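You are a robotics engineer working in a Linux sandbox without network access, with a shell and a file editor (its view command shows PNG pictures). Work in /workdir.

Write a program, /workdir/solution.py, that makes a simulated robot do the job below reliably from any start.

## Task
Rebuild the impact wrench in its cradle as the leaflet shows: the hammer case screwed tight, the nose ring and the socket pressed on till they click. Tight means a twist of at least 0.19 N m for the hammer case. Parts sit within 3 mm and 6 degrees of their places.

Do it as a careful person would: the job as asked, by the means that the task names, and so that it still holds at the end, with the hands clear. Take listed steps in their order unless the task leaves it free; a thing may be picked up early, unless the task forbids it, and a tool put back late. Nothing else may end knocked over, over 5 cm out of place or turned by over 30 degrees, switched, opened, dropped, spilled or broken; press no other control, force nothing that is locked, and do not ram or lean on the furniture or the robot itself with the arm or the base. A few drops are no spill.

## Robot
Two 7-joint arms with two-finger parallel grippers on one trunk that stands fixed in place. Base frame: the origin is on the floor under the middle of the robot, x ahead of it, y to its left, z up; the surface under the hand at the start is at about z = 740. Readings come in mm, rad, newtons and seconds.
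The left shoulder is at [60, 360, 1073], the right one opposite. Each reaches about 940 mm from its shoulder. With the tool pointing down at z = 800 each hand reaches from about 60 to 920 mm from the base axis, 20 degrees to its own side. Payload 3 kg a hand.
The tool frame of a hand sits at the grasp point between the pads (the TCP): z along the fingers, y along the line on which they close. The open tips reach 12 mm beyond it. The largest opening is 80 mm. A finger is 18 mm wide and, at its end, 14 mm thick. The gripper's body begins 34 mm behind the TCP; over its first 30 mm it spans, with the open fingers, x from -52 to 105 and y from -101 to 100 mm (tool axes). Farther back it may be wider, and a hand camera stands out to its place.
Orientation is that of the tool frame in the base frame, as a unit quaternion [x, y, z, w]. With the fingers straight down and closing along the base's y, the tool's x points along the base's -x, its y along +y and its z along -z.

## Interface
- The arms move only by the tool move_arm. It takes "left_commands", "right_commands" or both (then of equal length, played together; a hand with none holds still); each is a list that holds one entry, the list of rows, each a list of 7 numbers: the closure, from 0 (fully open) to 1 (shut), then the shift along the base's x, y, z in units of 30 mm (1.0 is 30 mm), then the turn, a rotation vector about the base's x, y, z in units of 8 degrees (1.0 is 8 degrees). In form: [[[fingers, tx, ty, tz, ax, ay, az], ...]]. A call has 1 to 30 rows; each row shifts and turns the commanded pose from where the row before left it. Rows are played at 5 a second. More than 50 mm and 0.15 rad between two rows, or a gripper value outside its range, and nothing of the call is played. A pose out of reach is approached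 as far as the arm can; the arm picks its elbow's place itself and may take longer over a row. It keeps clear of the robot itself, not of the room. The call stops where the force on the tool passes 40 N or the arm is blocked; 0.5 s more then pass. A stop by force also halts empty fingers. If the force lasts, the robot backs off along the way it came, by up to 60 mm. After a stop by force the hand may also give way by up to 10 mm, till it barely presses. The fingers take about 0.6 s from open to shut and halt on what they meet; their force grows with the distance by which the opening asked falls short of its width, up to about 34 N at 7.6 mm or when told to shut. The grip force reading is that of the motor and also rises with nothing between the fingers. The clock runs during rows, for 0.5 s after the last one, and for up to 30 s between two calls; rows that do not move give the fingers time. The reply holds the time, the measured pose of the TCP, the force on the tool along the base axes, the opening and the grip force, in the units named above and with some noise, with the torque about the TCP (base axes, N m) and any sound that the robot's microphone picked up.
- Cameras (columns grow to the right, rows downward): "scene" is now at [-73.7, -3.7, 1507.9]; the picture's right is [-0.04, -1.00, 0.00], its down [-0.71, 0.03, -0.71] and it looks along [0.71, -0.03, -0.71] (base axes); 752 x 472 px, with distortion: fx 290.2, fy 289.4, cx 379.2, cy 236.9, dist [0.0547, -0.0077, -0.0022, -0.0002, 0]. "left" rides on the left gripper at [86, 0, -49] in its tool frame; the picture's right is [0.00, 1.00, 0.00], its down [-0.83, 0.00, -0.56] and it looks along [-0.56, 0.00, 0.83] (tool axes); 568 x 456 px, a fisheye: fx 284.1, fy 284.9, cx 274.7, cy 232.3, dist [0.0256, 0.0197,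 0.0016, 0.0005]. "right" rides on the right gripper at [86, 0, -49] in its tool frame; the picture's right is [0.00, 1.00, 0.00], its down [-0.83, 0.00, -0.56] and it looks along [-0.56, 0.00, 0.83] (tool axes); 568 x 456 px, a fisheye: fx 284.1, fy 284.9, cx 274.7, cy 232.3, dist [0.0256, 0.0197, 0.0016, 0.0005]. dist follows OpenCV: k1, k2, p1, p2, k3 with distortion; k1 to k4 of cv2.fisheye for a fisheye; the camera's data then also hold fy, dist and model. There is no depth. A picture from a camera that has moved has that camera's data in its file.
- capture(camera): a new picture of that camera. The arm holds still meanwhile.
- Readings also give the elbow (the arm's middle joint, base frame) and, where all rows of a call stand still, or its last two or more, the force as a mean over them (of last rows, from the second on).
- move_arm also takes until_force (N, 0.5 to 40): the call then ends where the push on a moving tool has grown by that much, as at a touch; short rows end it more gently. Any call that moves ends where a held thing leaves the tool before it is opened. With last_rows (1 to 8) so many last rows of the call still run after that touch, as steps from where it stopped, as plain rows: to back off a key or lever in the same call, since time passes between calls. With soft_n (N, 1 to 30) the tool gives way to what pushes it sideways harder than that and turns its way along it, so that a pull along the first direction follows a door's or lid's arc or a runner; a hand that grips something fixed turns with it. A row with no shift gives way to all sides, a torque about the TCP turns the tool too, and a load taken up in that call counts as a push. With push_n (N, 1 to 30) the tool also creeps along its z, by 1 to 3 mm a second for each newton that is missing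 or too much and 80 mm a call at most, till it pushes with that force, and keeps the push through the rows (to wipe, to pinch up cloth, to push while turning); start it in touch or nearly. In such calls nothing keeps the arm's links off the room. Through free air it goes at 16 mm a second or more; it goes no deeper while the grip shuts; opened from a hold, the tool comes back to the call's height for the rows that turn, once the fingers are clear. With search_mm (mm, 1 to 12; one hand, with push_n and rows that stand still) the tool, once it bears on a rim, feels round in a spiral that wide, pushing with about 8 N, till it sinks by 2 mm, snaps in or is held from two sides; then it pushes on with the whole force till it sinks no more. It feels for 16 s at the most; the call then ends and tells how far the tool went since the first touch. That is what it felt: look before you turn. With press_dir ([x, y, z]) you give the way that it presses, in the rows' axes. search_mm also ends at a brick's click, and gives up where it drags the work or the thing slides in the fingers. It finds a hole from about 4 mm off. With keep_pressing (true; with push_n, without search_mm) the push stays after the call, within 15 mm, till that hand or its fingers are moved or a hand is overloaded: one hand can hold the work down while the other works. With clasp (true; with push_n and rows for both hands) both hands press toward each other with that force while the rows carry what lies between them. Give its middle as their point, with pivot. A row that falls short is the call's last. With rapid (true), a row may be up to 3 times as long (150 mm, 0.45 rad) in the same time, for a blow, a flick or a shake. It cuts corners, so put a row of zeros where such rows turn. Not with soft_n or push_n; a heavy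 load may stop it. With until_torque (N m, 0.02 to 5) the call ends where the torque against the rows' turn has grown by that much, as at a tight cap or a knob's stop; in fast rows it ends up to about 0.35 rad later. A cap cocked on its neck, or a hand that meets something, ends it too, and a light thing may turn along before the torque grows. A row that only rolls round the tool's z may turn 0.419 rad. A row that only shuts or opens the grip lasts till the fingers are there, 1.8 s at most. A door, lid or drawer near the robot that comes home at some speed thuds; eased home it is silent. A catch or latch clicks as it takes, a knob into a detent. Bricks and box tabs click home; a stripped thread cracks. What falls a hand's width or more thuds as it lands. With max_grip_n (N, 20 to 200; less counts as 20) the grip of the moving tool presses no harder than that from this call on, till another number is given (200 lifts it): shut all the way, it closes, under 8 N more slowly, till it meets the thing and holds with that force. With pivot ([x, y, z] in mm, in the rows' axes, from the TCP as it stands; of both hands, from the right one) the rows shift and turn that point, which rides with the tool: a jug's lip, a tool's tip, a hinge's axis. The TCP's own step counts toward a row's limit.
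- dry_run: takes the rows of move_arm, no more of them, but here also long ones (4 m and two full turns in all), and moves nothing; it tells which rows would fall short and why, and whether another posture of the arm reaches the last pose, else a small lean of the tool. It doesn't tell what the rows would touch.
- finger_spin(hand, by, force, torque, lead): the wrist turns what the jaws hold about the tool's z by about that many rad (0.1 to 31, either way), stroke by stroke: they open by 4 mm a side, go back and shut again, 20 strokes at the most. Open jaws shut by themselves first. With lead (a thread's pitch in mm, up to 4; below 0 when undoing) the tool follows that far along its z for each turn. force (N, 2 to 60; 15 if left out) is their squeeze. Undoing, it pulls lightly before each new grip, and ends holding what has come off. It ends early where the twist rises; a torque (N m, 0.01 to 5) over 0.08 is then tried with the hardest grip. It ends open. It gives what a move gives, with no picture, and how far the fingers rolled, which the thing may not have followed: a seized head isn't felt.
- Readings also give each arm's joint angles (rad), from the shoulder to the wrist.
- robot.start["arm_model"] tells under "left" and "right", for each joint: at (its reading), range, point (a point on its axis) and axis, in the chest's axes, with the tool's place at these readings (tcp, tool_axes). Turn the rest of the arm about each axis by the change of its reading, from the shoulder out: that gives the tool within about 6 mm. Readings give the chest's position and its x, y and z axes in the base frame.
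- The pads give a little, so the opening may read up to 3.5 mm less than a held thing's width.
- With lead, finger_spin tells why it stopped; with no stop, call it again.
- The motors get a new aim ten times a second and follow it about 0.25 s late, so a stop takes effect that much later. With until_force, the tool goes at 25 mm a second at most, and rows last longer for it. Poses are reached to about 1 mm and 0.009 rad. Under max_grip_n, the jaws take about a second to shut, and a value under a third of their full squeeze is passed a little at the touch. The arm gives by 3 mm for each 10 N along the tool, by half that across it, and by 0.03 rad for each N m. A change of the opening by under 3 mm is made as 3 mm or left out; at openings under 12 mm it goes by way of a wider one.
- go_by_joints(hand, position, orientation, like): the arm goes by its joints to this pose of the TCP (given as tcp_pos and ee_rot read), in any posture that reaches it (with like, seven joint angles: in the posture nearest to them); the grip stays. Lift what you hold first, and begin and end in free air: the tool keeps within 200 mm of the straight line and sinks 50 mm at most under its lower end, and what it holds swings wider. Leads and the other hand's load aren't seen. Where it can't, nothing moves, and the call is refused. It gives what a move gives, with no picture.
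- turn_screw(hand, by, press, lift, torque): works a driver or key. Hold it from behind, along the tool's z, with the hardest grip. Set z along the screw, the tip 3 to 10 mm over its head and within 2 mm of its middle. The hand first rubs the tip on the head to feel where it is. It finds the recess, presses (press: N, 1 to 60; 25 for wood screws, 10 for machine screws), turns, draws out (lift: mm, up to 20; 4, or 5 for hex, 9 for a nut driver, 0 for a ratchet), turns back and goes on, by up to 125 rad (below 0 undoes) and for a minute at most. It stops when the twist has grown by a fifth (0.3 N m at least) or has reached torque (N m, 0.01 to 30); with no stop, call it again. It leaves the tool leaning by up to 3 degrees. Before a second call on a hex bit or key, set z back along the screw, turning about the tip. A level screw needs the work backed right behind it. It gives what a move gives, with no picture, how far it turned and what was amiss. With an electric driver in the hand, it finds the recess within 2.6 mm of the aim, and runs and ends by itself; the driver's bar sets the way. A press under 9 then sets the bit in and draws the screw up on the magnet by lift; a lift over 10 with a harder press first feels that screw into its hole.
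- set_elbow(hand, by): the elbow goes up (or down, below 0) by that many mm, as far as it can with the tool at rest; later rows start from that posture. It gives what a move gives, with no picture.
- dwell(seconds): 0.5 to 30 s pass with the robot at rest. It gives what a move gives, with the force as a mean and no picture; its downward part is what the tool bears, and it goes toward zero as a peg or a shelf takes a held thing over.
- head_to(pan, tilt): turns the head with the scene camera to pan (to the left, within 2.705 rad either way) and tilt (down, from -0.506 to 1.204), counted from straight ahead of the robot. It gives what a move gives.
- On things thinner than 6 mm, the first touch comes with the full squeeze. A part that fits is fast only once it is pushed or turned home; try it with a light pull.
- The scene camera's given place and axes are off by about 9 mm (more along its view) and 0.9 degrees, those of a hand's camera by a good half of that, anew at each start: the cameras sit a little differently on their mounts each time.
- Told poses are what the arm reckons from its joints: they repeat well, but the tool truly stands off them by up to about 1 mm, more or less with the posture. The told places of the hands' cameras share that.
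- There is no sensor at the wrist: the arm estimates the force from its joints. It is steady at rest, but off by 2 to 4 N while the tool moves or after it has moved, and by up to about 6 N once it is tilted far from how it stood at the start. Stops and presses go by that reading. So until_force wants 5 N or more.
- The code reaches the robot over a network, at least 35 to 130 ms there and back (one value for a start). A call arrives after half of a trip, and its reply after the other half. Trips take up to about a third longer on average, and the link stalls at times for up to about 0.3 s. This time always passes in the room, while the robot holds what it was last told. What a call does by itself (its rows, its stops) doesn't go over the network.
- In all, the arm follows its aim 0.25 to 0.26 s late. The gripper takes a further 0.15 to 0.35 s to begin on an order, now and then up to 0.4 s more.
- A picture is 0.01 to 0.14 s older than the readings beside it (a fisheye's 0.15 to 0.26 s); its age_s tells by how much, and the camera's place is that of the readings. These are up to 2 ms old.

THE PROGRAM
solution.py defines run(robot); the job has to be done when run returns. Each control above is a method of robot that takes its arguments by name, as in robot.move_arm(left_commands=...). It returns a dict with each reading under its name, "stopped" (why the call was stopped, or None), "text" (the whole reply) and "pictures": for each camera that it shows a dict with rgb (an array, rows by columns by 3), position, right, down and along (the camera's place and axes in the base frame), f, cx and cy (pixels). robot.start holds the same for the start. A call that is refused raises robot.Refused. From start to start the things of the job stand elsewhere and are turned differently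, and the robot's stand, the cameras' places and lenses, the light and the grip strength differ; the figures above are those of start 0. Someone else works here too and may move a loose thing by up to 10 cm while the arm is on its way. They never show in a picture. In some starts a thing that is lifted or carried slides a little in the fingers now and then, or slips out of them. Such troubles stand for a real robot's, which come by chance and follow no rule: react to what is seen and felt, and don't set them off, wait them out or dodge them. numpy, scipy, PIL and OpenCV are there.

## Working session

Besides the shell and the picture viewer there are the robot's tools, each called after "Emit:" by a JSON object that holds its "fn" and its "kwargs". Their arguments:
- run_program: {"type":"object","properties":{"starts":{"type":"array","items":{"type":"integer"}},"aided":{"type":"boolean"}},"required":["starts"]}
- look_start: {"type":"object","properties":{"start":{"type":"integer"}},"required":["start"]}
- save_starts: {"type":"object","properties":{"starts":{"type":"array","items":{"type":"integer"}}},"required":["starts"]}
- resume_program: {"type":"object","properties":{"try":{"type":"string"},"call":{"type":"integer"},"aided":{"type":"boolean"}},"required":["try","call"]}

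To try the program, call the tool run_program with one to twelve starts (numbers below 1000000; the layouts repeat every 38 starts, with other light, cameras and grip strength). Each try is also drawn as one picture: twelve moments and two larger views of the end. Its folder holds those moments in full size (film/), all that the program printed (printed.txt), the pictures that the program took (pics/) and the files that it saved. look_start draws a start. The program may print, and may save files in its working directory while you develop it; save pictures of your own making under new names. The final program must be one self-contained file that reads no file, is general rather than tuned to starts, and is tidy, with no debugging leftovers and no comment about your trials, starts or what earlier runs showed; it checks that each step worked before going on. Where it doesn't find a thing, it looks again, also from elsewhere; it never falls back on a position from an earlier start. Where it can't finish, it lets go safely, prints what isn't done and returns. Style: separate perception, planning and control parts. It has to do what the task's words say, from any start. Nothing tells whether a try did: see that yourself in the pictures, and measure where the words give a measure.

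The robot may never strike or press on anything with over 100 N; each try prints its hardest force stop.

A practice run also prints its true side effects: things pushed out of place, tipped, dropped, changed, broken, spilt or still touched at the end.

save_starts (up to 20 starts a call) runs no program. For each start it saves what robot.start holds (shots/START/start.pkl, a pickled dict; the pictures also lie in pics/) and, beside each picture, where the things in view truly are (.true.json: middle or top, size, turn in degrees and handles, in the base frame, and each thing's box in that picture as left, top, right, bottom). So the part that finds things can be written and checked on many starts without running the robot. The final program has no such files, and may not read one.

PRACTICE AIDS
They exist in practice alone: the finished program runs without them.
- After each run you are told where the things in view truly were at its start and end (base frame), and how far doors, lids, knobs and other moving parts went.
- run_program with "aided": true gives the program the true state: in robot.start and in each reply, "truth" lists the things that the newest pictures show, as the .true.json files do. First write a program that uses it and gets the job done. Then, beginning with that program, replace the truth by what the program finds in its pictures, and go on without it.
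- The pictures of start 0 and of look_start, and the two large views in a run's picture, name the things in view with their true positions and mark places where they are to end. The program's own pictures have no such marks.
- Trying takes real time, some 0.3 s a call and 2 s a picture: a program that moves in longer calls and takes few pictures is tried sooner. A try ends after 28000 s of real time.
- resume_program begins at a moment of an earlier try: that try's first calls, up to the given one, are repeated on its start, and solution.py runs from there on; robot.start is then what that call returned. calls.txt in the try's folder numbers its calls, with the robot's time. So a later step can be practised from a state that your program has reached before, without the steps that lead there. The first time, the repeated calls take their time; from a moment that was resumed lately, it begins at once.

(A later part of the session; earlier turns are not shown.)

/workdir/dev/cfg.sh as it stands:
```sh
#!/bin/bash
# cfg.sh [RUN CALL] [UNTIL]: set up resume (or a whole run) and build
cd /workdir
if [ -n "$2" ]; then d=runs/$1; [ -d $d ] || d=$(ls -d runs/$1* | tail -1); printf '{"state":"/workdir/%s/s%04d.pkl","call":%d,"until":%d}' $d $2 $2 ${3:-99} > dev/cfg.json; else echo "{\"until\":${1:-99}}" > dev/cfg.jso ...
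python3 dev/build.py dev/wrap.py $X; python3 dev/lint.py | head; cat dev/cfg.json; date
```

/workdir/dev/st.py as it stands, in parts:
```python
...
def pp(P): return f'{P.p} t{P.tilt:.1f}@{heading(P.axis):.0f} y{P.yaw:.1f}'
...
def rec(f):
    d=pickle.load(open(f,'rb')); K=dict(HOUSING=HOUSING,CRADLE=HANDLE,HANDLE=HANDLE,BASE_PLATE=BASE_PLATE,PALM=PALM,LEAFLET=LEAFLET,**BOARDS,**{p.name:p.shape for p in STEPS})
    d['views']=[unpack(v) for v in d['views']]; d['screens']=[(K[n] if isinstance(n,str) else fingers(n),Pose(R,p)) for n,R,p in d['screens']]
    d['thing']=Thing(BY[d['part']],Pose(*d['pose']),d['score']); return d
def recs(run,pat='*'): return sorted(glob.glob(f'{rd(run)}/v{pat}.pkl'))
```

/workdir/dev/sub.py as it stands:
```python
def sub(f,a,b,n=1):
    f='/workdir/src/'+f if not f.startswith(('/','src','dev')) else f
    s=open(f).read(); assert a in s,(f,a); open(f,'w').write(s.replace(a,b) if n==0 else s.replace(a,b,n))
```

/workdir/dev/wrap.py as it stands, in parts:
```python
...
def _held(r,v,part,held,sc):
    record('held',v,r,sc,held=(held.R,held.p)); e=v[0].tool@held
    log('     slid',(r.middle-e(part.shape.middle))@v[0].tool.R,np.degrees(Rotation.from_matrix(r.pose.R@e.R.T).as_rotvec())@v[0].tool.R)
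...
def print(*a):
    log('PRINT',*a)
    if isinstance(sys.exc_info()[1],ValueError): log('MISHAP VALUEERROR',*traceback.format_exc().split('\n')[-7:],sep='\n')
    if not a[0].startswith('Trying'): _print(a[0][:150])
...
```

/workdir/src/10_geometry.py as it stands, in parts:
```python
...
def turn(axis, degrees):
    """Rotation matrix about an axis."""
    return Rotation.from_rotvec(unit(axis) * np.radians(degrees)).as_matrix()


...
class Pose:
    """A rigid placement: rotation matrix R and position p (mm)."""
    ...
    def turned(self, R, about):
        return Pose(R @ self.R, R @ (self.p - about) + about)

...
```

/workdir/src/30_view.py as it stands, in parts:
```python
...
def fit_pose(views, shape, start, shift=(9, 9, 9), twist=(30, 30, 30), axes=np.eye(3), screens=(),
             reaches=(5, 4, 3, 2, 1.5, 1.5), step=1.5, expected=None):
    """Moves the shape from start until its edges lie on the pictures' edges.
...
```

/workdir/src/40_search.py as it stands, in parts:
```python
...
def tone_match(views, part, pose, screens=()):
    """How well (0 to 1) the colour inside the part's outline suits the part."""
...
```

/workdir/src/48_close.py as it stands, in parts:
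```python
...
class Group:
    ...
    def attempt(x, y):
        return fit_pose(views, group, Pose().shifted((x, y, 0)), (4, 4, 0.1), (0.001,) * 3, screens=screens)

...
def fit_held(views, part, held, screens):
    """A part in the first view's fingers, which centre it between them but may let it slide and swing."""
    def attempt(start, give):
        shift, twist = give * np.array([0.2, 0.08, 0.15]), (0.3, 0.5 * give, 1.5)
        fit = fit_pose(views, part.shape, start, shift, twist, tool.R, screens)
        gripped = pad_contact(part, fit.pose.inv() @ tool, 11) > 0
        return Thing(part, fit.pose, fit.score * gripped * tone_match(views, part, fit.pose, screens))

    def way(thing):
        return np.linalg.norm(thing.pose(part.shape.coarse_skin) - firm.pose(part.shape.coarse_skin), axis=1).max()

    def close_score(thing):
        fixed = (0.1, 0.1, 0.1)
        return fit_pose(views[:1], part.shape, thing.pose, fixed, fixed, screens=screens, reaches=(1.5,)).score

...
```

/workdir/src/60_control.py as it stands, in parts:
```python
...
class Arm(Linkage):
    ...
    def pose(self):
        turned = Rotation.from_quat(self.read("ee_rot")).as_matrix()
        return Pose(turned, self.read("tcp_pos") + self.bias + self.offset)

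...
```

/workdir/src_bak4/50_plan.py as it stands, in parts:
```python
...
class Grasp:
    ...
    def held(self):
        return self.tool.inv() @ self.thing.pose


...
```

View /workdir/pics/a.png

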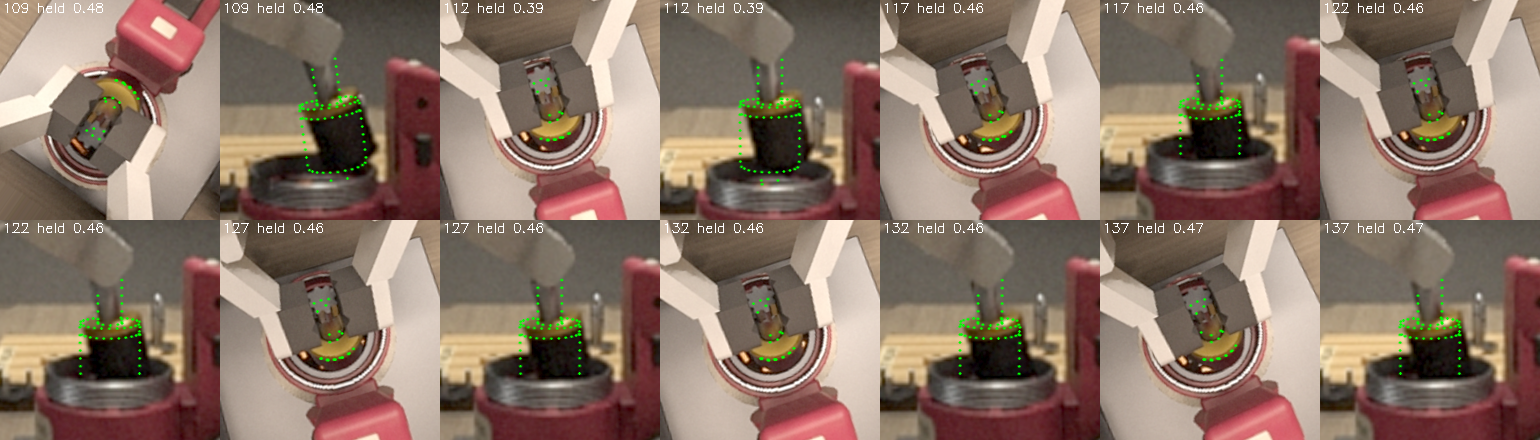

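```bash
cd /workdir && cat src/48_close.py; grep -n "^def refit" -A30 src/*.py | cut -d- -f3- | head -50
```

```text
# ======================================================================
# Perception: close looks
# ======================================================================

class Group:
    """The edges of several solids that some views can show, as one shape."""

    def __init__(self, solids, views):
        self.middle, self.clarity = solids[0][1].p, 1.0
        self.eyes = np.array([view.eye for view in views])
        self.edges = [np.vstack(list(self._open_edges(solids, eye))) for eye in self.eyes]

    @staticmethod
    def _open_edges(solids, eye):
        for shape, pose in solids:
            points, tangents = shape.outline(pose.local(eye), 1.5)
            points, seen = pose(points), np.ones(len(points), bool)
            for other, place in solids:
                if place is not pose:
                    seen &= ~other.hides(place.local(points), place.local(eye), 0.3)
            yield np.c_[points, tangents @ pose.R.T][seen]

    def outline(self, eye, step):
        return np.hsplit(self.edges[np.linalg.norm(self.eyes - eye, axis=1).argmin()], 2)


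def register(view, solids, screens):
    """Shifts a view so that it shows the solids where they are known to be."""
    group = Group(solids, [view])
    fit = fit_pose([view], group, Pose(), (2, 2, 0.15), (0.001,) * 3, swing(UP, group.middle - view.eye), screens,
                   reaches=(4, 3, 2, 1.5))
    view.shift(-fit.pose.p)
    return fit.score


def slide_of(views, solids, screens):
    """How far some solids have slid on the table; not at all, unless the views plainly show them elsewhere."""
    def attempt(x, y):
        return fit_pose(views, group, Pose().shifted((x, y, 0)), (4, 4, 0.1), (0.001,) * 3, screens=screens)

    group = Group(solids, views)
    if views and attempt(0, 0).score < 0.26:
        best = max((attempt(x, y) for x, y in product(range(-36, 37, 4), repeat=2)), key=lambda fit: fit.score)
        if best.score > 0.36:
            return best.pose.p * (1, 1, 0)
    return np.zeros(3)


def refit(views, thing, screens, shift=(3, 3, 3), twist=(8, 8, 8)):
    """The thing as new views show it near where it was."""
    fit = fit_pose(views, thing.part.shape, thing.pose, shift, twist, screens=screens)
    return Thing(thing.part, fit.pose, fit.score)


def outline_score(views, thing, screens):
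    """The share of a thing's edges that the views show, where edges that fall together count once."""
    shape, seen, total = thing.part.shape, 0.0, 1e-6
    for view in views:
        points, pixels, normals = visible_edges(view, shape, thing.pose, 1.0, screens)
        if len(points):
            gaps, clear = view.edge_offsets(pixels, normals, 1.5)
            weights = 1 / np.exp(-cdist(pixels, pixels, "sqeuclidean") / 4).sum(1)
            seen, total = seen + weights @ (clear * np.exp(-(gaps / 0.9) ** 2)), total + weights.sum()
    return seen / total / shape.clarity


def support(thing, solids):
    """How believable (0 to 1) a pose is by the gaps between the thing's two halves and what they could rest on."""
    points = thing.pose(thing.part.shape.skin)
    gaps = np.min([points[:, 2] - TABLE] + [shape.distance(pose.local(points)) for shape, pose in solids], 0)
    along = (points - thing.middle) @ level(heading(thing.pose.axis))
    return float(np.clip(1.1 - max(gaps[along > -3].min(), gaps[along < 3].min()) / 15, 0.8, 1))


def recognise(views, thing, least_rise, most_rise, screens):
    """The thing as close views show it, however it is turned; what stands nearly upright stands flat."""
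    if not views:
        return Thing(thing.part, thing.pose, 0.0)
    part = thing.part
    lows = thing.pose(part.shape.skin)[:, 2].min() + np.arange(least_rise, most_rise, 1.5)
    fits = sorted(match_part(views, part, thing.middle, lows, True, screens, 20), key=lambda fit: -fit.score)
    guesses = [refit(views, Thing(part, start.pose), screens) for start in [thing] + fits[:5]]
    guesses += [refit(views, guess.upturned, screens) for guess in guesses if guess.pose.tilt > 130]
    for guess in guesses:
        guess.score = min(guess.score, outline_score(views, guess, screens) + 0.05)
        guess.score *= credit(views, part, guess.pose) * support(guess, screens) * apart(part, guess.pose, screens)
    best = max(guesses, key=lambda guess: guess.score)
    vertical = UP * np.sign(best.pose.axis[2])
    if angle_between(best.pose.axis, vertical) < 1.5 + 30 / part.shape.radius:
        flat = Thing(part, best.pose.turned(swing(best.pose.axis, vertical), best.middle))
        return Thing(part, refit(views, flat, screens, twist=(0.01, 0.01, 8)).pose, best.score)
    return best


def fit_seated(views, part, home, screens):
    """A part as the views show it at its home, where shade may change its colour."""
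    seen = refit(views, Thing(part, home), screens, (part.play, part.play, 0.5), (0.5, 0.5, 3))
    return Thing(part, seen.pose, seen.score * tone_match(views, part, seen.pose, screens) ** 0.4)


def find_on_work(views, part, home, screens):
    """A part as close views show it at its home or askew above it."""
    seated, askew = fit_seated(views, part, home, screens), recognise(views, Thing(part, home), 0, 30, screens)
    return askew if askew.score > seated.score + 0.08 else seated


def is_home(thing, home):
    """Whether a thing sits well within what is asked."""
    part, off = thing.part, thing.middle - home(thing.part.shape.middle)
    tilt = min(thing.pose.tilt, 180 - thing.pose.tilt) if part.two_way else thing.pose.tilt
    turned = part.yaw is not None and abs(wrap(thing.pose.yaw - home.yaw, part.shape.period)) > 5
    return bool(np.linalg.norm(off[:2]) < 1.9 + part.play and abs(off[2]) < 2.5 and tilt < 4.5 and not turned)


def fit_held(views, part, held, screens):
    """A part in the first view's fingers, which centre it between them but may let it slide and swing."""
    def attempt(start, give):
        shift, twist = give * np.array([0.2, 0.08, 0.15]), (0.3, 0.5 * give, 1.5)
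        fit = fit_pose(views, part.shape, start, shift, twist, tool.R, screens)
        gripped = pad_contact(part, fit.pose.inv() @ tool, 11) > 0
        return Thing(part, fit.pose, fit.score * gripped * tone_match(views, part, fit.pose, screens))

    def way(thing):
        return np.linalg.norm(thing.pose(part.shape.coarse_skin) - firm.pose(part.shape.coarse_skin), axis=1).max()

    def close_score(thing):
        fixed = (0.1, 0.1, 0.1)
        return fit_pose(views[:1], part.shape, thing.pose, fixed, fixed, screens=screens, reaches=(1.5,)).score

    def merit(thing):
        return thing.score - min(0.02 * way(thing), 0.08) - 0.04 * max(thing.middle[2] - firm.middle[2], 0)

    tool = views[0].tool
    firm = attempt(tool @ held, 1)
    swung = [tool @ held.turned(turn((0, 1, 0), angle), np.zeros(3)).shifted((0, 0, 8)) for angle in range(-48, 49, 6)]
    slides = np.array([(x, 0, z) for x, z in product(np.arange(-12, 12.1, 1.5), repeat=2)]) @ tool.R.T
    rough = rough_poses(views, part.shape, np.array([pose.R for pose in swung]),
                        np.array([pose(part.shape.middle) for pose in swung]), slides)
    near = [firm.pose.shifted(tool.R @ (x, 0, z)) for x, z in ((0, 0), (2, 0), (-2, 0), (0, 2), (0, -2))]
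    guesses = [firm] + [attempt(start, 4) for start in near + [fit.pose for fit in rough]]
    to_beat = max(close_score(guess) for guess in guesses if way(guess) < 2.5) + 0.04
    return max((guess for guess in guesses if way(guess) < 2.5 or close_score(guess) > to_beat), key=merit)


def fit_square(views, anvil, screens):
    """The anvil, turned and shifted as its square drive shows."""
    starts = [Thing(ANVIL, anvil.pose @ Pose(turn(UP, yaw))) for yaw in range(-40, 41, 10)]
    guesses = [refit(views, start, screens, (0.7, 0.7, 0.3), (0.1, 0.1, 6)) for start in starts]
    return max(guesses, key=lambda guess: guess.score)


def brightness(view, points):
    """The brightness, on a log scale, at a 2-D array of points."""
    return tones(sample(view.smooth, view.project(points), cv2.INTER_CUBIC))[..., 0]


def groove_strength(views, pose):
    """How strongly the socket's side is ringed where the groove near its drive end would be."""
    outward = np.array([level(angle) for angle in range(0, 360, 3)])
    points, ridges = pose(13.4 * outward[:, None] + np.arange(4.5, 15.6, 0.5)[:, None] * UP), [0.0]
    for view in views:
        shade = cv2.blur(brightness(view, points), (1, 5))
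        ridge = (shade - cv2.blur(shade, (9, 1)))[:, 7:-7]
        facing = np.sum(outward @ pose.R.T * unit(view.eye - points[:, 11]), 1) > 0.35
        ridges += list(np.minimum(ridge.std(1), 0.15)[facing & view.shows(points[:, 11])])
    return np.mean(ridges)


def drive_end_first(views, socket):
    """The socket with its axis starting from the drive end."""
    return max(socket, socket.upturned, key=lambda way: groove_strength(views, way.pose))


def square_turn(views, socket):
    """The turn (degrees) of the dark square hole in the socket's underside, and how clear it is (0 to 1)."""
    pose, angles = refit(views, socket, (), (1, 1, 1), (0.1, 0.1, 0.1)).pose, np.radians(np.arange(0, 360, 3))
    circle = np.c_[np.cos(angles), np.sin(angles), 0 * angles]
    points = pose(np.arange(6.5, 8.6, 0.25)[:, None, None] * circle)
    shade = np.mean([sample(view.smooth, view.project(points)).mean((0, 2)) for view in views], 0)
    wave = np.mean(shade * np.exp(4j * angles))
    return np.degrees(np.angle(wave)) / 4, 2 * abs(wave) ** 2 / (shade.var() + 1e-6)
src/48_close.py:49:def refit(views, thing, screens, shift=(3, 3, 3), twist=(8, 8, 8)):
    """The thing as new views show it near where it was."""
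    fit = fit_pose(views, thing.part.shape, thing.pose, shift, twist, screens=screens)
    return Thing(thing.part, fit.pose, fit.score)


def outline_score(views, thing, screens):
    """The share of a thing's edges that the views show, where edges that fall together count once."""
    shape, seen, total = thing.part.shape, 0.0, 1e-6
    for view in views:
        points, pixels, normals = visible_edges(view, shape, thing.pose, 1.0, screens)
        if len(points):
            gaps, clear = view.edge_offsets(pixels, normals, 1.5)
            weights = 1 / np.exp(-cdist(pixels, pixels, "sqeuclidean") / 4).sum(1)
            seen, total = seen + weights @ (clear * np.exp(-(gaps / 0.9) ** 2)), total + weights.sum()
    return seen / total / shape.clarity


def support(thing, solids):
    """How believable (0 to 1) a pose is by the gaps between the thing's two halves and what they could rest on."""
    points = thing.pose(thing.part.shape.skin)
    gaps = np.min([points[:, 2] - TABLE] + [shape.distance(pose.local(points)) for shape, pose in solids], 0)
    along = (points - thing.middle) @ level(heading(thing.pose.axis))
    return float(np.clip(1.1 - max(gaps[along > -3].min(), gaps[along < 3].min()) / 15, 0.8, 1))


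def recognise(views, thing, least_rise, most_rise, screens):
    """The thing as close views show it, however it is turned; what stands nearly upright stands flat."""
    if not views:
        return Thing(thing.part, thing.pose, 0.0)
    part = thing.part
```

```bash
cd /workdir/dev && ls t*.py | tr '\n' ' '; grep -l "fit_held" t*.py; grep -n "^def rough_poses" -A28 ../src/40_search.py; cat > t80.py <<'E'
from st import *
for f in recs('057_start147','01[01]?_held')[:3]:
    d=rec(f); views=d['views']; part=d['thing'].part; held=Pose(*d['held']); tool=views[0].tool; screens=d['screens']
    print(f[-16:],pp(d['thing'].pose),d['score'])
    for angle in range(-30,31,5):
        start=tool@held.turned(turn((0,1,0),angle),np.zeros(3)); give=4
        fit=fit_pose(views,part.shape,start,give*np.array([0.2,0.08,0.15]),(0.3,0.5*give,1.5),tool.R,screens)
        cs=fit_pose(views[:1],part.shape,fit.pose,(.1,)*3,(.1,)*3,screens=screens,reaches=(1.5,)).score
        print('  ',angle,pp(fit.pose),f'{fit.score:.2f} tone {tone_match(views,part,fit.pose,screens):.2f} close {cs:.2f}')
E
python3 t80.py
```

```text
t1.py t10.py t11.py t12.py t13.py t14.py t15.py t16.py t17.py t18.py t19.py t2.py t20.py t21.py t22.py t23.py t24.py t25.py t26.py t27.py t28.py t29.py t3.py t30.py t31.py t32.py t33.py t34.py t35.py t36.py t37.py t38.py t39.py t4.py t40.py t41.py t42.py t43.py t44.py t45.py t46.py t47.py t48.py t49.py t5.py t50.py t51.py t52.py t53.py t54.py t55.py t56.py t57.py t58.py t59.py t6.py t60.py t61.py t62.py t63.py t64.py t65.py t66.py t67.py t68.py t7.py t70.py t71.py t72.py t73.py t74.py t75.py t76.py t77.py t78.py t79.py t8.py t9.py tab.py ts.py t27.py
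t30.py
75:def rough_poses(views, shape, turns, middles, shifts, count=3):
76-    """The likeliest poses among the turns, each with its middle moved by one of the shifts.
77-
78-    The first three differ in their axes, further ones in their axes or their places.
79-    """
80-    axes, span = turns[:, :, 2], 2 * int(0.45 * np.linalg.norm(shifts, axis=1).max() + 1.5)
81-    half = int(1.1 * shape.radius + np.linalg.norm(middles - middles.mean(0), axis=1).max() / 2) + span + 6
82-    total = np.zeros((len(turns), len(shifts)), np.uint16)
83-    for view in views:
84-        patch = Patch(view, middles.mean(0), half)
85-        sight = unit(view.eye - middles)
86-        own = np.einsum("nij,ni->nj", turns, sight)
87-        slants = 6 * np.rint(np.degrees(np.arccos(own[:, 2])) / 6).astype(int)
88-        bearings = 10 * np.rint(np.degrees(np.arctan2(own[:, 1], own[:, 0])) / 10).astype(int) % (shape.period or 10)
89-        edges = np.array([aspect(shape, *key) for key in zip(slants.tolist(), bearings.tolist())])
90-        side = unit(np.cross(axes, sight))
91-        frames = np.stack([np.cross(side, axes), side, axes], 1)
92-        votes = patch.votes(edges[:, 0] @ frames + middles[:, None], edges[:, 1] @ frames, span)
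93-        cell = np.clip(np.rint((patch.project(middles.mean(0) + shifts) - patch.half + span) / 2), 0, span).astype(int)
94-        total += votes[:, cell[:, 1], cell[:, 0]]
95-    best, fresh, found = total.max(1), np.ones(len(turns), bool), []
96-    for rank in range(count):
97-        k = np.argmax(best * (fresh | (rank > 2)))
98-        shift, alike = shifts[total[k].argmax()], axes @ axes[k] > 0.97
99-        pose = Pose(turns[k], middles[k] + shift - turns[k] @ shape.middle)
100-        found.append(Fit(pose, best[k] / (255 * len(views) * shape.clarity)))
101-        total[np.ix_(alike, np.linalg.norm(shifts - shift, axis=1) < 4)] = 0
102-        best[alike], fresh[alike] = total[alike].max(1), False
103-    return found
7/v0109_held.pkl [676.8   -0.21 807.33] t7.5@178 y-0.1 0.4797080751425685
   -30 [634.49   0.17 815.15] t29.1@-1 y-0.1 0.18 tone 0.91 close 0.40
   -25 [638.54   0.08 812.94] t24.5@-0 y-0.1 0.22 tone 0.80 close 0.37
   -20 [643.87  -0.04 810.7 ] t19.5@-0 y-0.1 0.26 tone 0.95 close 0.58
   -15 [648.71   0.19 809.11] t14.1@-2 y-0.3 0.29 tone 0.99 close 0.51
   -10 [655.36   0.17 807.69] t9.0@-4 y-0.4 0.36 tone 1.00 close 0.57
   -5 [660.46   0.35 807.34] t4.0@-14 y-0.7 0.31 tone 1.00 close 0.48
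   0 [665.28   0.19 807.4 ] t0.7@-121 y-0.5 0.35 tone 1.00 close 0.54
   5 [671.57   0.21 807.84] t6.0@-173 y-0.7 0.32 tone 1.00 close 0.24
   10 [677.44   0.14 808.95] t11.3@-177 y-0.7 0.43 tone 1.00 close 0.55
   15 [684.06   0.46 810.91] t19.6@-177 y-1.2 0.64 tone 1.00 close 0.59
   20 [688.04  -0.07 812.28] t21.9@-179 y-0.9 0.39 tone 1.00 close 0.31
   25 [693.02  -0.09 814.94] t27.4@-179 y-1.1 0.38 tone 1.00 close 0.43
   30 [697.46  -0.46 817.32] t31.3@180 y-0.7 0.35 tone 1.00 close 0.41
7/v0112_held.pkl [665.09  -0.52 808.51] t0.3@46 y0.1 0.3880456582432701
   -30 [631.35  -0.06 814.55] t30.5@-1 y0.2 0.20 tone 0.78 close 0.28
   -25 [636.63  -0.16 811.6 ] t24.9@-1 y0.2 0.25 tone 0.80 close 0.22
   -20 [642.67  -0.06 810.39] t19.9@-2 y-0.0 0.24 tone 0.91 close 0.37
   -15 [647.34  -0.55 809.33] t16.5@1 y0.4 0.33 tone 0.99 close 0.53
   -10 [653.91  -0.25 808.3 ] t10.8@-2 y0.0 0.24 tone 1.00 close 0.25
   -5 [660.94  -0.36 807.18] t4.5@-3 y-0.0 0.30 tone 1.00 close 0.40
   0 [665.    -0.31 808.8 ] t0.4@5 y0.0 0.41 tone 1.00 close 0.65
   5 [672.04  -0.24 809.43] t5.1@177 y0.1 0.40 tone 1.00 close 0.50
   10 [675.32  -0.8  810.71] t8.9@178 y0.2 0.41 tone 1.00 close 0.54
   15 [681.15  -0.55 812.15] t13.5@179 y0.0 0.48 tone 1.00 close 0.55
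   20 [686.99  -0.68 814.35] t19.4@179 y-0.1 0.44 tone 0.95 close 0.50
   25 [693.32  -0.98 817.37] t26.6@179 y-0.2 0.41 tone 0.96 close 0.46
   30 [697.63  -0.99 819.93] t31.0@179 y-0.3 0.33 tone 0.96 close 0.40
7/v0117_held.pkl [664.99   1.72 797.98] t0.3@-117 y-0.4 0.4566614401387396
   -30 [630.98   2.22 804.04] t31.2@-1 y0.1 0.27 tone 0.69 close 0.24
   -25 [636.13   2.18 800.96] t26.0@-2 y0.0 0.27 tone 0.93 close 0.40
   -20 [641.41   1.82 800.22] t21.8@-0 y0.2 0.25 tone 0.99 close 0.52
   -15 [648.25   1.76 799.33] t14.0@-0 y0.1 0.29 tone 1.00 close 0.42
   -10 [652.6    1.63 798.46] t11.4@1 y0.1 0.30 tone 1.00 close 0.40
   -5 [660.24   1.83 797.72] t5.3@-5 y-0.4 0.37 tone 1.00 close 0.45
   0 [664.72   1.58 797.87] t0.6@25 y0.0 0.47 tone 1.00 close 0.69
   5 [672.09   1.74 799.24] t5.9@-179 y-0.4 0.39 tone 1.00 close 0.49
   10 [675.74   1.5  799.76] t10.3@-178 y-0.8 0.45 tone 1.00 close 0.51
   15 [681.48   1.21 801.84] t14.4@179 y-0.4 0.41 tone 1.00 close 0.54
   20 [687.54   1.06 803.77] t20.2@179 y-0.5 0.46 tone 1.00 close 0.47
   25 [691.53   1.15 805.56] t24.2@179 y-0.8 0.38 tone 0.99 close 0.44
   30 [696.42   0.98 809.1 ] t30.3@179 y-1.0 0.35 tone 0.99 close 0.37
```

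```bash
cd /workdir && cat > /tmp/e6.py <<'E'
import sys; sys.path.insert(0,'/workdir/dev')
from sub import sub
sub('48_close.py','''    guesses = [firm] + [attempt(start, 4) for start in near + [fit.pose for fit in rough]]
    to_beat = max(close_score(guess) for guess in guesses if way(guess) < 2.5) + 0.04
    return max((guess for guess in guesses if way(guess) < 2.5 or close_score(guess) > to_beat), key=merit)
''','''    hanging = [tool @ held.turned(turn((0, 1, 0), angle), np.zeros(3)) for angle in range(-25, 26, 5) if angle]
    guesses = [firm] + [attempt(start, 4) for start in near + hanging + [fit.pose for fit in rough]]
    steady = [guess for guess in guesses if way(guess) < 2.5]
    close_bar, bar = max(map(close_score, steady)) + 0.04, max(guess.score for guess in steady) + 0.2
    return max((guess for guess in guesses if guess in steady or guess.score > bar or close_score(guess) > close_bar),
               key=merit)
''')
E
python3 /tmp/e6.py; dev/cfg.sh | grep -v attr; cd dev; grep -n "class Thing" -B1 -A8 ../src/*.py | head -14; cat > t81.py <<'E'
from st import *
F=[f for p in sys.argv[1:] for f in sorted(glob.glob(f'/workdir/runs/{p}*/v*_held.pkl'))]; t0=time.time(); n=0
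for f in F:
    d=rec(f); old=d['thing']; new=fit_held(d['views'],old.part,Pose(*d['held']),d['screens']); n+=1
    w=np.linalg.norm(new.pose(old.part.shape.coarse_skin)-old.pose(old.part.shape.coarse_skin),axis=1).max()
    if w>1.0: print(f[14:-9],old.part.name,f'{w:.1f} old t{old.pose.tilt:.1f} s{old.score:.2f} new t{new.pose.tilt:.1f} s{new.score:.2f}',(new.middle-old.middle).round(1),flush=True)
print(n,time.time()-t0)
E
(timeout 560 python3 t81.py 057 054 > /tmp/o1.txt 2>&1 &  timeout 560 python3 t81.py 056 050 > /tmp/o2.txt 2>&1; wait); cat /tmp/o1.txt /tmp/o2.txt
```

```text
{"until":99}
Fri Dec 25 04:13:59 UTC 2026
../src/45_scene.py-5-@dataclass(eq=False)
../src/45_scene.py:6:class Thing:
../src/45_scene.py-7-    """A part and where it is. If it is held, then that is in the tool's frame, and width is the gap of the fingers."""
../src/45_scene.py-8-    part: Part
../src/45_scene.py-9-    pose: Pose
../src/45_scene.py-10-    score: float = 1.0
../src/45_scene.py-11-    width: float = None
../src/45_scene.py-12-
../src/45_scene.py-13-    def __post_init__(self):
../src/45_scene.py-14-        self.width = self.width or self.part.waist[0]
057_start139/v0142 planet gear 1.0 old t1.0 s0.68 new t4.8 s0.71 [-0.1 -0.5 -0.1]
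057_start147/v0109 rotor 8.9 old t7.5 s0.48 new t21.0 s0.65 [ 0.8 -0.1  1.5]
054_start121/v0250 spring 1.0 old t0.4 s0.50 new t2.4 s0.50 [-0.2  0.  -0.3]
054_start126/v0255 anvil 1.1 old t0.8 s0.59 new t1.4 s0.60 [ 0.1  0.4 -0.1]
054_start126/v0398 nose ring 4.0 old t0.0 s0.21 new t6.4 s0.23 [-0.4 -1.9 -0.5]
054_start126/v0431 socket 1.7 old t46.8 s0.68 new t44.3 s0.68 [ 0.2 -0.6 -0. ]
389 272.9975507259369
056_start132/v0137 planet gear 1.2 old t0.4 s0.66 new t4.1 s0.70 [ 0.5 -0.6 -0.1]
056_start136/v0076 rotor 1.7 old t4.9 s0.60 new t4.6 s0.63 [ 0.5 -0.1  1.3]
050_start110/v0062 rotor 2.5 old t10.9 s0.55 new t12.9 s0.60 [-0.6  1.2  0.2]
050_start112/v0313 anvil 1.7 old t1.2 s0.61 new t2.7 s0.61 [-0.2 -0.7  0.1]
050_start114/v0145 planet gear 1.4 old t1.9 s0.63 new t5.0 s0.62 [-0.8  0.1  0.5]
050_start114/v0181 planet gear 1.3 old t0.1 s0.57 new t4.8 s0.59 [ 0.5 -0.5 -0. ]
050_start115/v0268 anvil 1.4 old t1.9 s0.52 new t3.8 s0.56 [ 0.   0.6 -0.2]
342 240.01949262619019
```

```bash
cd /workdir && cat > /tmp/e7.py <<'E'
import sys; sys.path.insert(0,'/workdir/dev')
from sub import sub
sub('48_close.py','''    hanging = [tool @ held.turned(turn((0, 1, 0), angle), np.zeros(3)) for angle in range(-25, 26, 5) if angle]
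    guesses = [firm] + [attempt(start, 4) for start in near + hanging + [fit.pose for fit in rough]]
''','''    guesses = [firm] + [attempt(start, 4) for start in near + [fit.pose for fit in rough]]
    hanging = [attempt(tool @ held.turned(turn((0, 1, 0), angle), np.zeros(3)), 4) for angle in range(-25, 26, 5)]
    guesses += [guess for guess in hanging if way(guess) > 6]
''')
E
python3 /tmp/e7.py; dev/cfg.sh | grep -v attr; cd dev; (timeout 560 python3 t81.py 057 054 > /tmp/o1.txt 2>&1 &  timeout 560 python3 t81.py 056 050 049 > /tmp/o2.txt 2>&1; wait); cat /tmp/o1.txt /tmp/o2.txt
```

```text
{"until":99}
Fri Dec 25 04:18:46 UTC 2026
057_start147/v0109 rotor 8.9 old t7.5 s0.48 new t21.0 s0.65 [ 0.8 -0.1  1.5]
389 266.43209433555603
050_start110/v0062 rotor 2.5 old t10.9 s0.55 new t12.9 s0.60 [-0.6  1.2  0.2]
529 359.92050337791443
```

Emit:
{"fn": "run_program", "kwargs": {"starts": [149,150,151,152,153,154,155,156,157,158]}}

```text
start 149: the program ran to its end; ended at 980 s after 389 calls; force stops 0; side effects: none; picture: runs/059_start149/film.png
truly, at the start (base frame, mm): copper wound stator middle [795.0, 153.0, 762.0], turned -114.0 degrees; magnet rotor middle [768.0, 354.0, 761.0], turned -69.0 degrees; bearing plate middle [664.0, 308.0, 755.0], turned -133.0 degrees; planet carrier middle [704.0, 388.0, 754.0], turned -79.0 degrees; brass planet gear middle [786.0, 337.0, 758.0], turned -88.0 degrees; brass planet gear middle [796.0, 298.0, 758.0], turned -88.0 degrees; brass planet gear middle [788.0, 259.0, 758.0], turned -88.0 degrees; ring gear middle [776.0, 387.0, 752.0], turned 5.0 degrees; cam shaft middle [694.0, 240.0, 774.0], turned 86.0 degrees; brass spring seat middle [630.0, -200.0, 761.0], turned -90.0 degrees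; blue spring middle [561.0, -281.0, 755.0], turned -139.0 degrees; impact hammer middle [608.0, -433.0, 755.0], turned -88.0 degrees; winged anvil middle [556.0, -142.0, 761.0], turned 105.0 degrees; white thrust washer middle [697.0, -262.0, 758.0], turned -90.0 degrees; hammer case middle [795.0, -193.0, 778.0], turned 124.0 degrees; rubber nose ring middle [761.0, -292.0, 754.0], turned 7.0 degrees
truly, at the end (base frame, mm): hammer case middle [666.0, 0.0, 852.0], turned -120.0 degrees; rubber nose ring middle [666.0, 0.0, 894.0], turned 17.0 degrees; black nut socket middle [666.0, 1.0, 920.0], turned -92.0 degrees; hammer parts board middle [700.0, -265.0, 751.0], turned -90.0 degrees; motor parts board middle [713.0, 265.0, 751.0], turned -88.0 degrees; stripped wrench body middle [734.0, 1.0, 805.0], turned -90.0 degrees; service cradle middle [740.0, 0.0, 767.0], turned -90.0 degrees; wrench leaflet middle [1029.0, 32.0, 873.0], turned -92.0 degrees
The wrench is rebuilt.

start 150: the program ran to its end; ended at 1385 s after 530 calls; force stops 0; side effects: none; picture: runs/059_start150/film.png
truly, at the start (base frame, mm): copper wound stator middle [836.0, 257.0, 761.0], turned 20.0 degrees; magnet rotor middle [863.0, 139.0, 753.0], turned 86.0 degrees; bearing plate middle [721.0, 248.0, 755.0], turned 125.0 degrees; planet carrier middle [587.0, 50.0, 755.0], turned 30.0 degrees; brass planet gear middle [776.0, 220.0, 758.0], turned -95.0 degrees; brass planet gear middle [783.0, 179.0, 758.0], turned -95.0 degrees; brass planet gear middle [769.0, 142.0, 758.0], turned -95.0 degrees; ring gear middle [576.0, 206.0, 756.0], turned 176.0 degrees; cam shaft middle [716.0, 122.0, 778.0], turned 101.0 degrees; brass spring seat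 middle [630.0, -300.0, 761.0], turned -90.0 degrees; blue spring middle [684.0, -307.0, 760.0], turned 148.0 degrees; impact hammer middle [604.0, -440.0, 764.0], turned 157.0 degrees; winged anvil middle [596.0, -241.0, 761.0], turned -100.0 degrees; white thrust washer middle [697.0, -362.0, 758.0], turned -90.0 degrees; hammer case middle [830.0, -214.0, 769.0], turned 65.0 degrees; rubber nose ring middle [775.0, -410.0, 754.0], turned -90.0 degrees
truly, at the end (base frame, mm): hammer case middle [666.0, -100.0, 852.0], turned 18.0 degrees; rubber nose ring middle [666.0, -100.0, 894.0], turned -81.0 degrees; black nut socket middle [666.0, -100.0, 920.0], turned 87.0 degrees; motor parts board middle [695.0, 156.0, 751.0], turned -95.0 degrees; hammer parts board middle [700.0, -365.0, 751.0], turned -90.0 degrees; stripped wrench body middle [734.0, -99.0, 805.0], turned -90.0 degrees; service cradle middle [740.0, -100.0, 767.0], turned -90.0 degrees; wrench leaflet middle [1031.0, -209.0, 873.0], turned -78.0 degrees
The wrench is rebuilt.

start 151: the program ran to its end; ended at 1134 s after 443 calls; force stops 0; side effects: none; picture: runs/059_start151/film.png
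truly, at the start (base frame, mm): copper wound stator middle [647.0, 188.0, 765.0], turned -5.0 degrees; magnet rotor middle [569.0, 45.0, 772.0], turned -76.0 degrees; bearing plate middle [565.0, 154.0, 752.0], turned 156.0 degrees; planet carrier middle [724.0, 55.0, 757.0], turned 164.0 degrees; brass planet gear middle [775.0, 235.0, 758.0], turned -90.0 degrees; brass planet gear middle [785.0, 195.0, 758.0], turned -90.0 degrees; brass planet gear middle [775.0, 157.0, 758.0], turned -90.0 degrees; ring gear middle [828.0, 92.0, 755.0], turned -51.0 degrees; cam shaft middle [563.0, 111.0, 771.0], turned 128.0 degrees; brass spring seat middle [630.0, -300.0, 761.0], turned -90.0 degrees; blue spring middle [695.0, -316.0, 760.0], turned -22.0 degrees; impact hammer middle [568.0, -484.0, 759.0], turned 136.0 degrees; winged anvil middle [693.0, -239.0, 766.0], turned -34.0 degrees; white thrust washer middle [697.0, -362.0, 758.0], turned -90.0 degrees; hammer case middle [807.0, -273.0, 778.0], turned 44.0 degrees; rubber nose ring middle [562.0, -386.0, 751.0], turned 61.0 degrees
truly, at the end (base frame, mm): hammer case middle [666.0, -100.0, 852.0], turned -125.0 degrees; rubber nose ring middle [666.0, -100.0, 894.0], turned 109.0 degrees; black nut socket middle [666.0, -99.0, 920.0], turned -93.0 degrees; hammer parts board middle [700.0, -365.0, 751.0], turned -90.0 degrees; motor parts board middle [700.0, 165.0, 751.0], turned -90.0 degrees; stripped wrench body middle [734.0, -100.0, 805.0], turned -90.0 degrees; service cradle middle [740.0, -100.0, 767.0], turned -90.0 degrees; wrench leaflet middle [1025.0, -3.0, 873.0], turned -86.0 degrees
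The wrench is rebuilt.

start 152: the program ran to its end; ended at 1022 s after 395 calls; force stops 0; side effects: none; picture: runs/059_start152/film.png
truly, at the start (base frame, mm): copper wound stator middle [821.0, 354.0, 762.0], turned -67.0 degrees; magnet rotor middle [582.0, 220.0, 781.0], turned -165.0 degrees; bearing plate middle [687.0, 143.0, 753.0], turned -18.0 degrees; planet carrier middle [576.0, 370.0, 754.0], turned -94.0 degrees; brass planet gear middle [763.0, 331.0, 758.0], turned -86.0 degrees; brass planet gear middle [776.0, 291.0, 758.0], turned -86.0 degrees; brass planet gear middle [769.0, 253.0, 758.0], turned -86.0 degrees; ring gear middle [559.0, 154.0, 752.0], turned 128.0 degrees; cam shaft middle [668.0, 378.0, 769.0], turned -175.0 degrees; brass spring seat middle [638.0, -207.0, 761.0], turned -85.0 degrees; blue spring middle [557.0, -233.0, 751.0], turned -10.0 degrees; impact hammer middle [616.0, -345.0, 764.0], turned -82.0 degrees; winged anvil middle [722.0, -148.0, 768.0], turned -171.0 degrees; white thrust washer middle [710.0, -263.0, 758.0], turned -85.0 degrees; hammer case middle [812.0, -188.0, 778.0], turned 1.0 degrees; rubber nose ring middle [791.0, -305.0, 754.0], turned -85.0 degrees
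truly, at the end (base frame, mm): hammer case middle [666.0, 0.0, 852.0], turned -174.0 degrees; rubber nose ring middle [666.0, 0.0, 894.0], turned -89.0 degrees; black nut socket middle [666.0, 0.0, 920.0], turned -93.0 degrees; motor parts board middle [693.0, 255.0, 751.0], turned -86.0 degrees; hammer parts board middle [713.0, -266.0, 751.0], turned -85.0 degrees; stripped wrench body middle [734.0, 0.0, 805.0], turned -90.0 degrees; service cradle middle [740.0, 0.0, 767.0], turned -90.0 degrees; wrench leaflet middle [1036.0, -23.0, 873.0], turned -91.0 degrees
The wrench is rebuilt.

start 153: the program ran to its end; ended at 1257 s after 500 calls; force stops 0; side effects: none; picture: runs/059_start153/film.png
truly, at the start (base frame, mm): copper wound stator middle [614.0, 355.0, 765.0], turned 140.0 degrees; magnet rotor middle [672.0, 159.0, 781.0], turned 108.0 degrees; bearing plate middle [782.0, 142.0, 753.0], turned -104.0 degrees; planet carrier middle [838.0, 285.0, 755.0], turned -169.0 degrees; brass planet gear middle [777.0, 325.0, 758.0], turned -94.0 degrees; brass planet gear middle [785.0, 284.0, 758.0], turned -94.0 degrees; brass planet gear middle [772.0, 247.0, 758.0], turned -94.0 degrees; ring gear middle [612.0, 194.0, 756.0], turned -164.0 degrees; cam shaft middle [725.0, 358.0, 774.0], turned -96.0 degrees; brass spring seat middle [624.0, -196.0, 761.0], turned -92.0 degrees; blue spring middle [577.0, -169.0, 760.0], turned -170.0 degrees; impact hammer middle [598.0, -356.0, 764.0], turned -166.0 degrees; winged anvil middle [532.0, -273.0, 749.0], turned 109.0 degrees; white thrust washer middle [689.0, -261.0, 758.0], turned -92.0 degrees; hammer case middle [795.0, -179.0, 778.0], turned 21.0 degrees; rubber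 nose ring middle [765.0, -312.0, 754.0], turned -92.0 degrees
truly, at the end (base frame, mm): hammer case middle [666.0, 0.0, 852.0], turned 176.0 degrees; rubber nose ring middle [666.0, 0.0, 894.0], turned -82.0 degrees; black nut socket middle [666.0, 0.0, 920.0], turned -89.0 degrees; motor parts board middle [699.0, 259.0, 751.0], turned -94.0 degrees; hammer parts board middle [692.0, -264.0, 751.0], turned -92.0 degrees; stripped wrench body middle [734.0, 1.0, 805.0], turned -90.0 degrees; service cradle middle [740.0, 0.0, 767.0], turned -90.0 degrees; wrench leaflet middle [1028.0, 26.0, 873.0], turned -95.0 degrees
The wrench is rebuilt.

start 154: the program ran to its end; ended at 1166 s after 452 calls; force stops 0; side effects: none; picture: runs/059_start154/film.png
truly, at the start (base frame, mm): copper wound stator middle [572.0, 325.0, 762.0], turned -113.0 degrees; magnet rotor middle [874.0, 233.0, 752.0], turned -95.0 degrees; bearing plate middle [680.0, 237.0, 755.0], turned -63.0 degrees; planet carrier middle [693.0, 285.0, 763.0], turned -177.0 degrees; brass planet gear middle [781.0, 336.0, 758.0], turned -91.0 degrees; brass planet gear middle [790.0, 296.0, 758.0], turned -91.0 degrees; brass planet gear middle [780.0, 258.0, 758.0], turned -91.0 degrees; ring gear middle [793.0, 148.0, 752.0], turned -69.0 degrees; cam shaft middle [580.0, 210.0, 774.0], turned -22.0 degrees; brass spring seat middle [618.0, -203.0, 761.0], turned -87.0 degrees; blue spring middle [844.0, -245.0, 751.0], turned -31.0 degrees; impact hammer middle [617.0, -312.0, 764.0], turned -43.0 degrees; winged anvil middle [676.0, -126.0, 749.0], turned -1.0 degrees; white thrust washer middle [688.0, -261.0, 758.0], turned -87.0 degrees; hammer case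 middle [773.0, -125.0, 769.0], turned 90.0 degrees; rubber nose ring middle [769.0, -305.0, 754.0], turned -87.0 degrees
truly, at the end (base frame, mm): hammer case middle [666.0, 0.0, 852.0], turned 143.0 degrees; rubber nose ring middle [666.0, 0.0, 894.0], turned -87.0 degrees; black nut socket middle [666.0, 0.0, 920.0], turned -87.0 degrees; hammer parts board middle [691.0, -264.0, 751.0], turned -87.0 degrees; motor parts board middle [711.0, 270.0, 751.0], turned -92.0 degrees; stripped wrench body middle [734.0, 0.0, 805.0], turned -90.0 degrees; service cradle middle [740.0, 0.0, 767.0], turned -90.0 degrees; wrench leaflet middle [1030.0, -21.0, 873.0], turned -91.0 degrees
The wrench is rebuilt.

start 155: the program ran to its end; ended at 995 s after 381 calls; force stops 0; side effects: none; picture: runs/059_start155/film.png
truly, at the start (base frame, mm): copper wound stator middle [615.0, 281.0, 762.0], turned 57.0 degrees; magnet rotor middle [617.0, 133.0, 781.0], turned -163.0 degrees; bearing plate middle [705.0, 99.0, 755.0], turned -87.0 degrees; planet carrier middle [703.0, 51.0, 754.0], turned 131.0 degrees; brass planet gear middle [777.0, 242.0, 758.0], turned -87.0 degrees; brass planet gear middle [789.0, 203.0, 758.0], turned -87.0 degrees; brass planet gear middle [781.0, 165.0, 758.0], turned -87.0 degrees; ring gear middle [770.0, 113.0, 756.0], turned -4.0 degrees; cam shaft middle [729.0, 267.0, 774.0], turned -163.0 degrees; brass spring seat middle [642.0, -299.0, 761.0], turned -92.0 degrees; blue spring middle [845.0, -420.0, 756.0], turned -46.0 degrees; impact hammer middle [581.0, -484.0, 760.0], turned -37.0 degrees; winged anvil middle [556.0, -362.0, 761.0], turned 113.0 degrees; white thrust washer middle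 [707.0, -363.0, 758.0], turned -92.0 degrees; hammer case middle [771.0, -248.0, 776.0], turned 58.0 degrees; rubber nose ring middle [784.0, -414.0, 754.0], turned -92.0 degrees
truly, at the end (base frame, mm): hammer case middle [665.0, -100.0, 852.0], turned -135.0 degrees; rubber nose ring middle [665.0, -100.0, 894.0], turned -68.0 degrees; black nut socket middle [666.0, -101.0, 920.0], turned -5.0 degrees; hammer parts board middle [710.0, -367.0, 751.0], turned -92.0 degrees; motor parts board middle [706.0, 169.0, 751.0], turned -87.0 degrees; stripped wrench body middle [734.0, -100.0, 805.0], turned -90.0 degrees; service cradle middle [740.0, -100.0, 767.0], turned -90.0 degrees; wrench leaflet middle [1038.0, -5.0, 873.0], turned -77.0 degrees
The wrench is rebuilt.

start 156: the program ran to its end; ended at 1361 s after 522 calls; force stops 0; side effects: none; picture: runs/059_start156/film.png
truly, at the start (base frame, mm): copper wound stator middle [589.0, 349.0, 765.0], turned -90.0 degrees; magnet rotor middle [841.0, 195.0, 772.0], turned -3.0 degrees; bearing plate middle [713.0, 223.0, 755.0], turned -77.0 degrees; planet carrier middle [711.0, 147.0, 754.0], turned 39.0 degrees; brass planet gear middle [775.0, 335.0, 758.0], turned -90.0 degrees; brass planet gear middle [785.0, 295.0, 758.0], turned -90.0 degrees; brass planet gear middle [775.0, 257.0, 758.0], turned -90.0 degrees; ring gear middle [600.0, 198.0, 756.0], turned -59.0 degrees; cam shaft middle [676.0, 287.0, 774.0], turned -171.0 degrees; brass spring seat middle [655.0, -179.0, 761.0], turned -89.0 degrees; blue spring middle [573.0, -159.0, 754.0], turned -86.0 degrees; impact hammer middle [632.0, -309.0, 764.0], turned -75.0 degrees; winged anvil middle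 [722.0, -178.0, 770.0], turned -89.0 degrees; white thrust washer middle [723.0, -240.0, 758.0], turned -89.0 degrees; hammer case middle [825.0, -172.0, 778.0], turned -56.0 degrees; rubber nose ring middle [802.0, -286.0, 754.0], turned -89.0 degrees
truly, at the end (base frame, mm): hammer case middle [665.0, 0.0, 852.0], turned -180.0 degrees; rubber nose ring middle [665.0, 0.0, 894.0], turned -85.0 degrees; black nut socket middle [665.0, 1.0, 920.0], turned 173.0 degrees; hammer parts board middle [726.0, -243.0, 751.0], turned -89.0 degrees; motor parts board middle [700.0, 265.0, 751.0], turned -90.0 degrees; stripped wrench body middle [733.0, 1.0, 805.0], turned -90.0 degrees; service cradle middle [740.0, 0.0, 767.0], turned -90.0 degrees; wrench leaflet middle [1023.0, 110.0, 873.0], turned -95.0 degrees
The wrench is rebuilt.

start 157: the program ran to its end; ended at 1478 s after 568 calls; force stops 0; side effects: none; picture: runs/059_start157/film.png
truly, at the start (base frame, mm): copper wound stator middle [793.0, 158.0, 764.0], turned -169.0 degrees; magnet rotor middle [614.0, 307.0, 781.0], turned -105.0 degrees; bearing plate middle [718.0, 152.0, 752.0], turned 14.0 degrees; planet carrier middle [633.0, 384.0, 754.0], turned 56.0 degrees; brass planet gear middle [780.0, 339.0, 758.0], turned -87.0 degrees; brass planet gear middle [792.0, 299.0, 758.0], turned -87.0 degrees; brass planet gear middle [784.0, 261.0, 758.0], turned -87.0 degrees; ring gear middle [580.0, 198.0, 754.0], turned -127.0 degrees; cam shaft middle [851.0, 316.0, 769.0], turned 71.0 degrees; brass spring seat middle [625.0, -195.0, 761.0], turned -89.0 degrees; blue spring middle [543.0, -212.0, 754.0], turned -85.0 degrees; impact hammer middle [544.0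, -406.0, 755.0], turned 103.0 degrees; winged anvil middle [653.0, -128.0, 749.0], turned 69.0 degrees; white thrust washer middle [693.0, -256.0, 758.0], turned -89.0 degrees; hammer case middle [786.0, -170.0, 778.0], turned 50.0 degrees; rubber nose ring middle [772.0, -302.0, 754.0], turned -89.0 degrees
truly, at the end (base frame, mm): bearing plate middle [665.0, 0.0, 811.0], turned 50.0 degrees; ring gear middle [666.0, 1.0, 823.0], turned -163.0 degrees; cam shaft middle [666.0, 1.0, 856.0], turned 29.0 degrees; brass spring seat middle [665.0, 1.0, 840.0], turned -119.0 degrees; blue spring middle [666.0, 1.0, 850.0], turned -92.0 degrees; impact hammer middle [666.0, 0.0, 864.0], turned 93.0 degrees; winged anvil middle [666.0, 1.0, 894.0], turned -92.0 degrees; white thrust washer middle [665.0, 1.0, 881.0], turned -89.0 degrees; rubber nose ring middle [772.0, -302.0, 754.0], turned -89.0 degrees; black nut socket middle [802.0, -375.0, 759.0], turned -89.0 degrees; hammer parts board middle [696.0, -259.0, 751.0], turned -89.0 degrees; motor parts board middle [709.0, 265.0, 751.0], turned -87.0 degrees; stripped wrench body middle [733.0, 1.0, 805.0], turned -90.0 degrees; service cradle middle [740.0, 0.0, 767.0], turned -90.0 degrees; wrench leaflet middle [1022.0, 54.0, 873.0], turned -93.0 degrees
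Stopping: the hammer case is not to be found. Not built in: hammer case, nose ring, socket.

start 158: the program ran to its end; ended at 929 s after 367 calls; force stops 0; side effects: none; picture: runs/059_start158/film.png
truly, at the start (base frame, mm): copper wound stator middle [588.0, 326.0, 765.0], turned -91.0 degrees; magnet rotor middle [761.0, 202.0, 781.0], turned -137.0 degrees; bearing plate middle [580.0, 143.0, 751.0], turned -122.0 degrees; planet carrier middle [632.0, 221.0, 758.0], turned 56.0 degrees; brass planet gear middle [764.0, 327.0, 758.0], turned -92.0 degrees; brass planet gear middle [773.0, 287.0, 758.0], turned -92.0 degrees; brass planet gear middle [762.0, 249.0, 758.0], turned -92.0 degrees; ring gear middle [827.0, 221.0, 752.0], turned -150.0 degrees; cam shaft middle [822.0, 378.0, 769.0], turned -90.0 degrees; brass spring seat middle [630.0, -200.0, 761.0], turned -90.0 degrees; blue spring middle [565.0, -142.0, 751.0], turned 2.0 degrees; impact hammer middle [559.0, -324.0, 760.0], turned -122.0 degrees; winged anvil middle [663.0, -138.0, 766.0], turned -170.0 degrees; white thrust washer middle [697.0, -262.0, 758.0], turned -90.0 degrees; hammer case middle [833.0, -220.0, 777.0], turned -4.0 degrees; rubber nose ring middle [775.0, -310.0, 754.0], turned -90.0 degrees
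truly, at the end (base frame, mm): hammer case middle [665.0, 0.0, 852.0], turned -120.0 degrees; rubber nose ring middle [665.0, 0.0, 894.0], turned -100.0 degrees; black nut socket middle [666.0, 0.0, 920.0], turned -177.0 degrees; motor parts board middle [687.0, 259.0, 751.0], turned -92.0 degrees; hammer parts board middle [700.0, -265.0, 751.0], turned -90.0 degrees; stripped wrench body middle [734.0, 0.0, 805.0], turned -90.0 degrees; service cradle middle [740.0, 0.0, 767.0], turned -90.0 degrees; wrench leaflet middle [1039.0, -30.0, 873.0], turned -99.0 degrees
The wrench is rebuilt.
```

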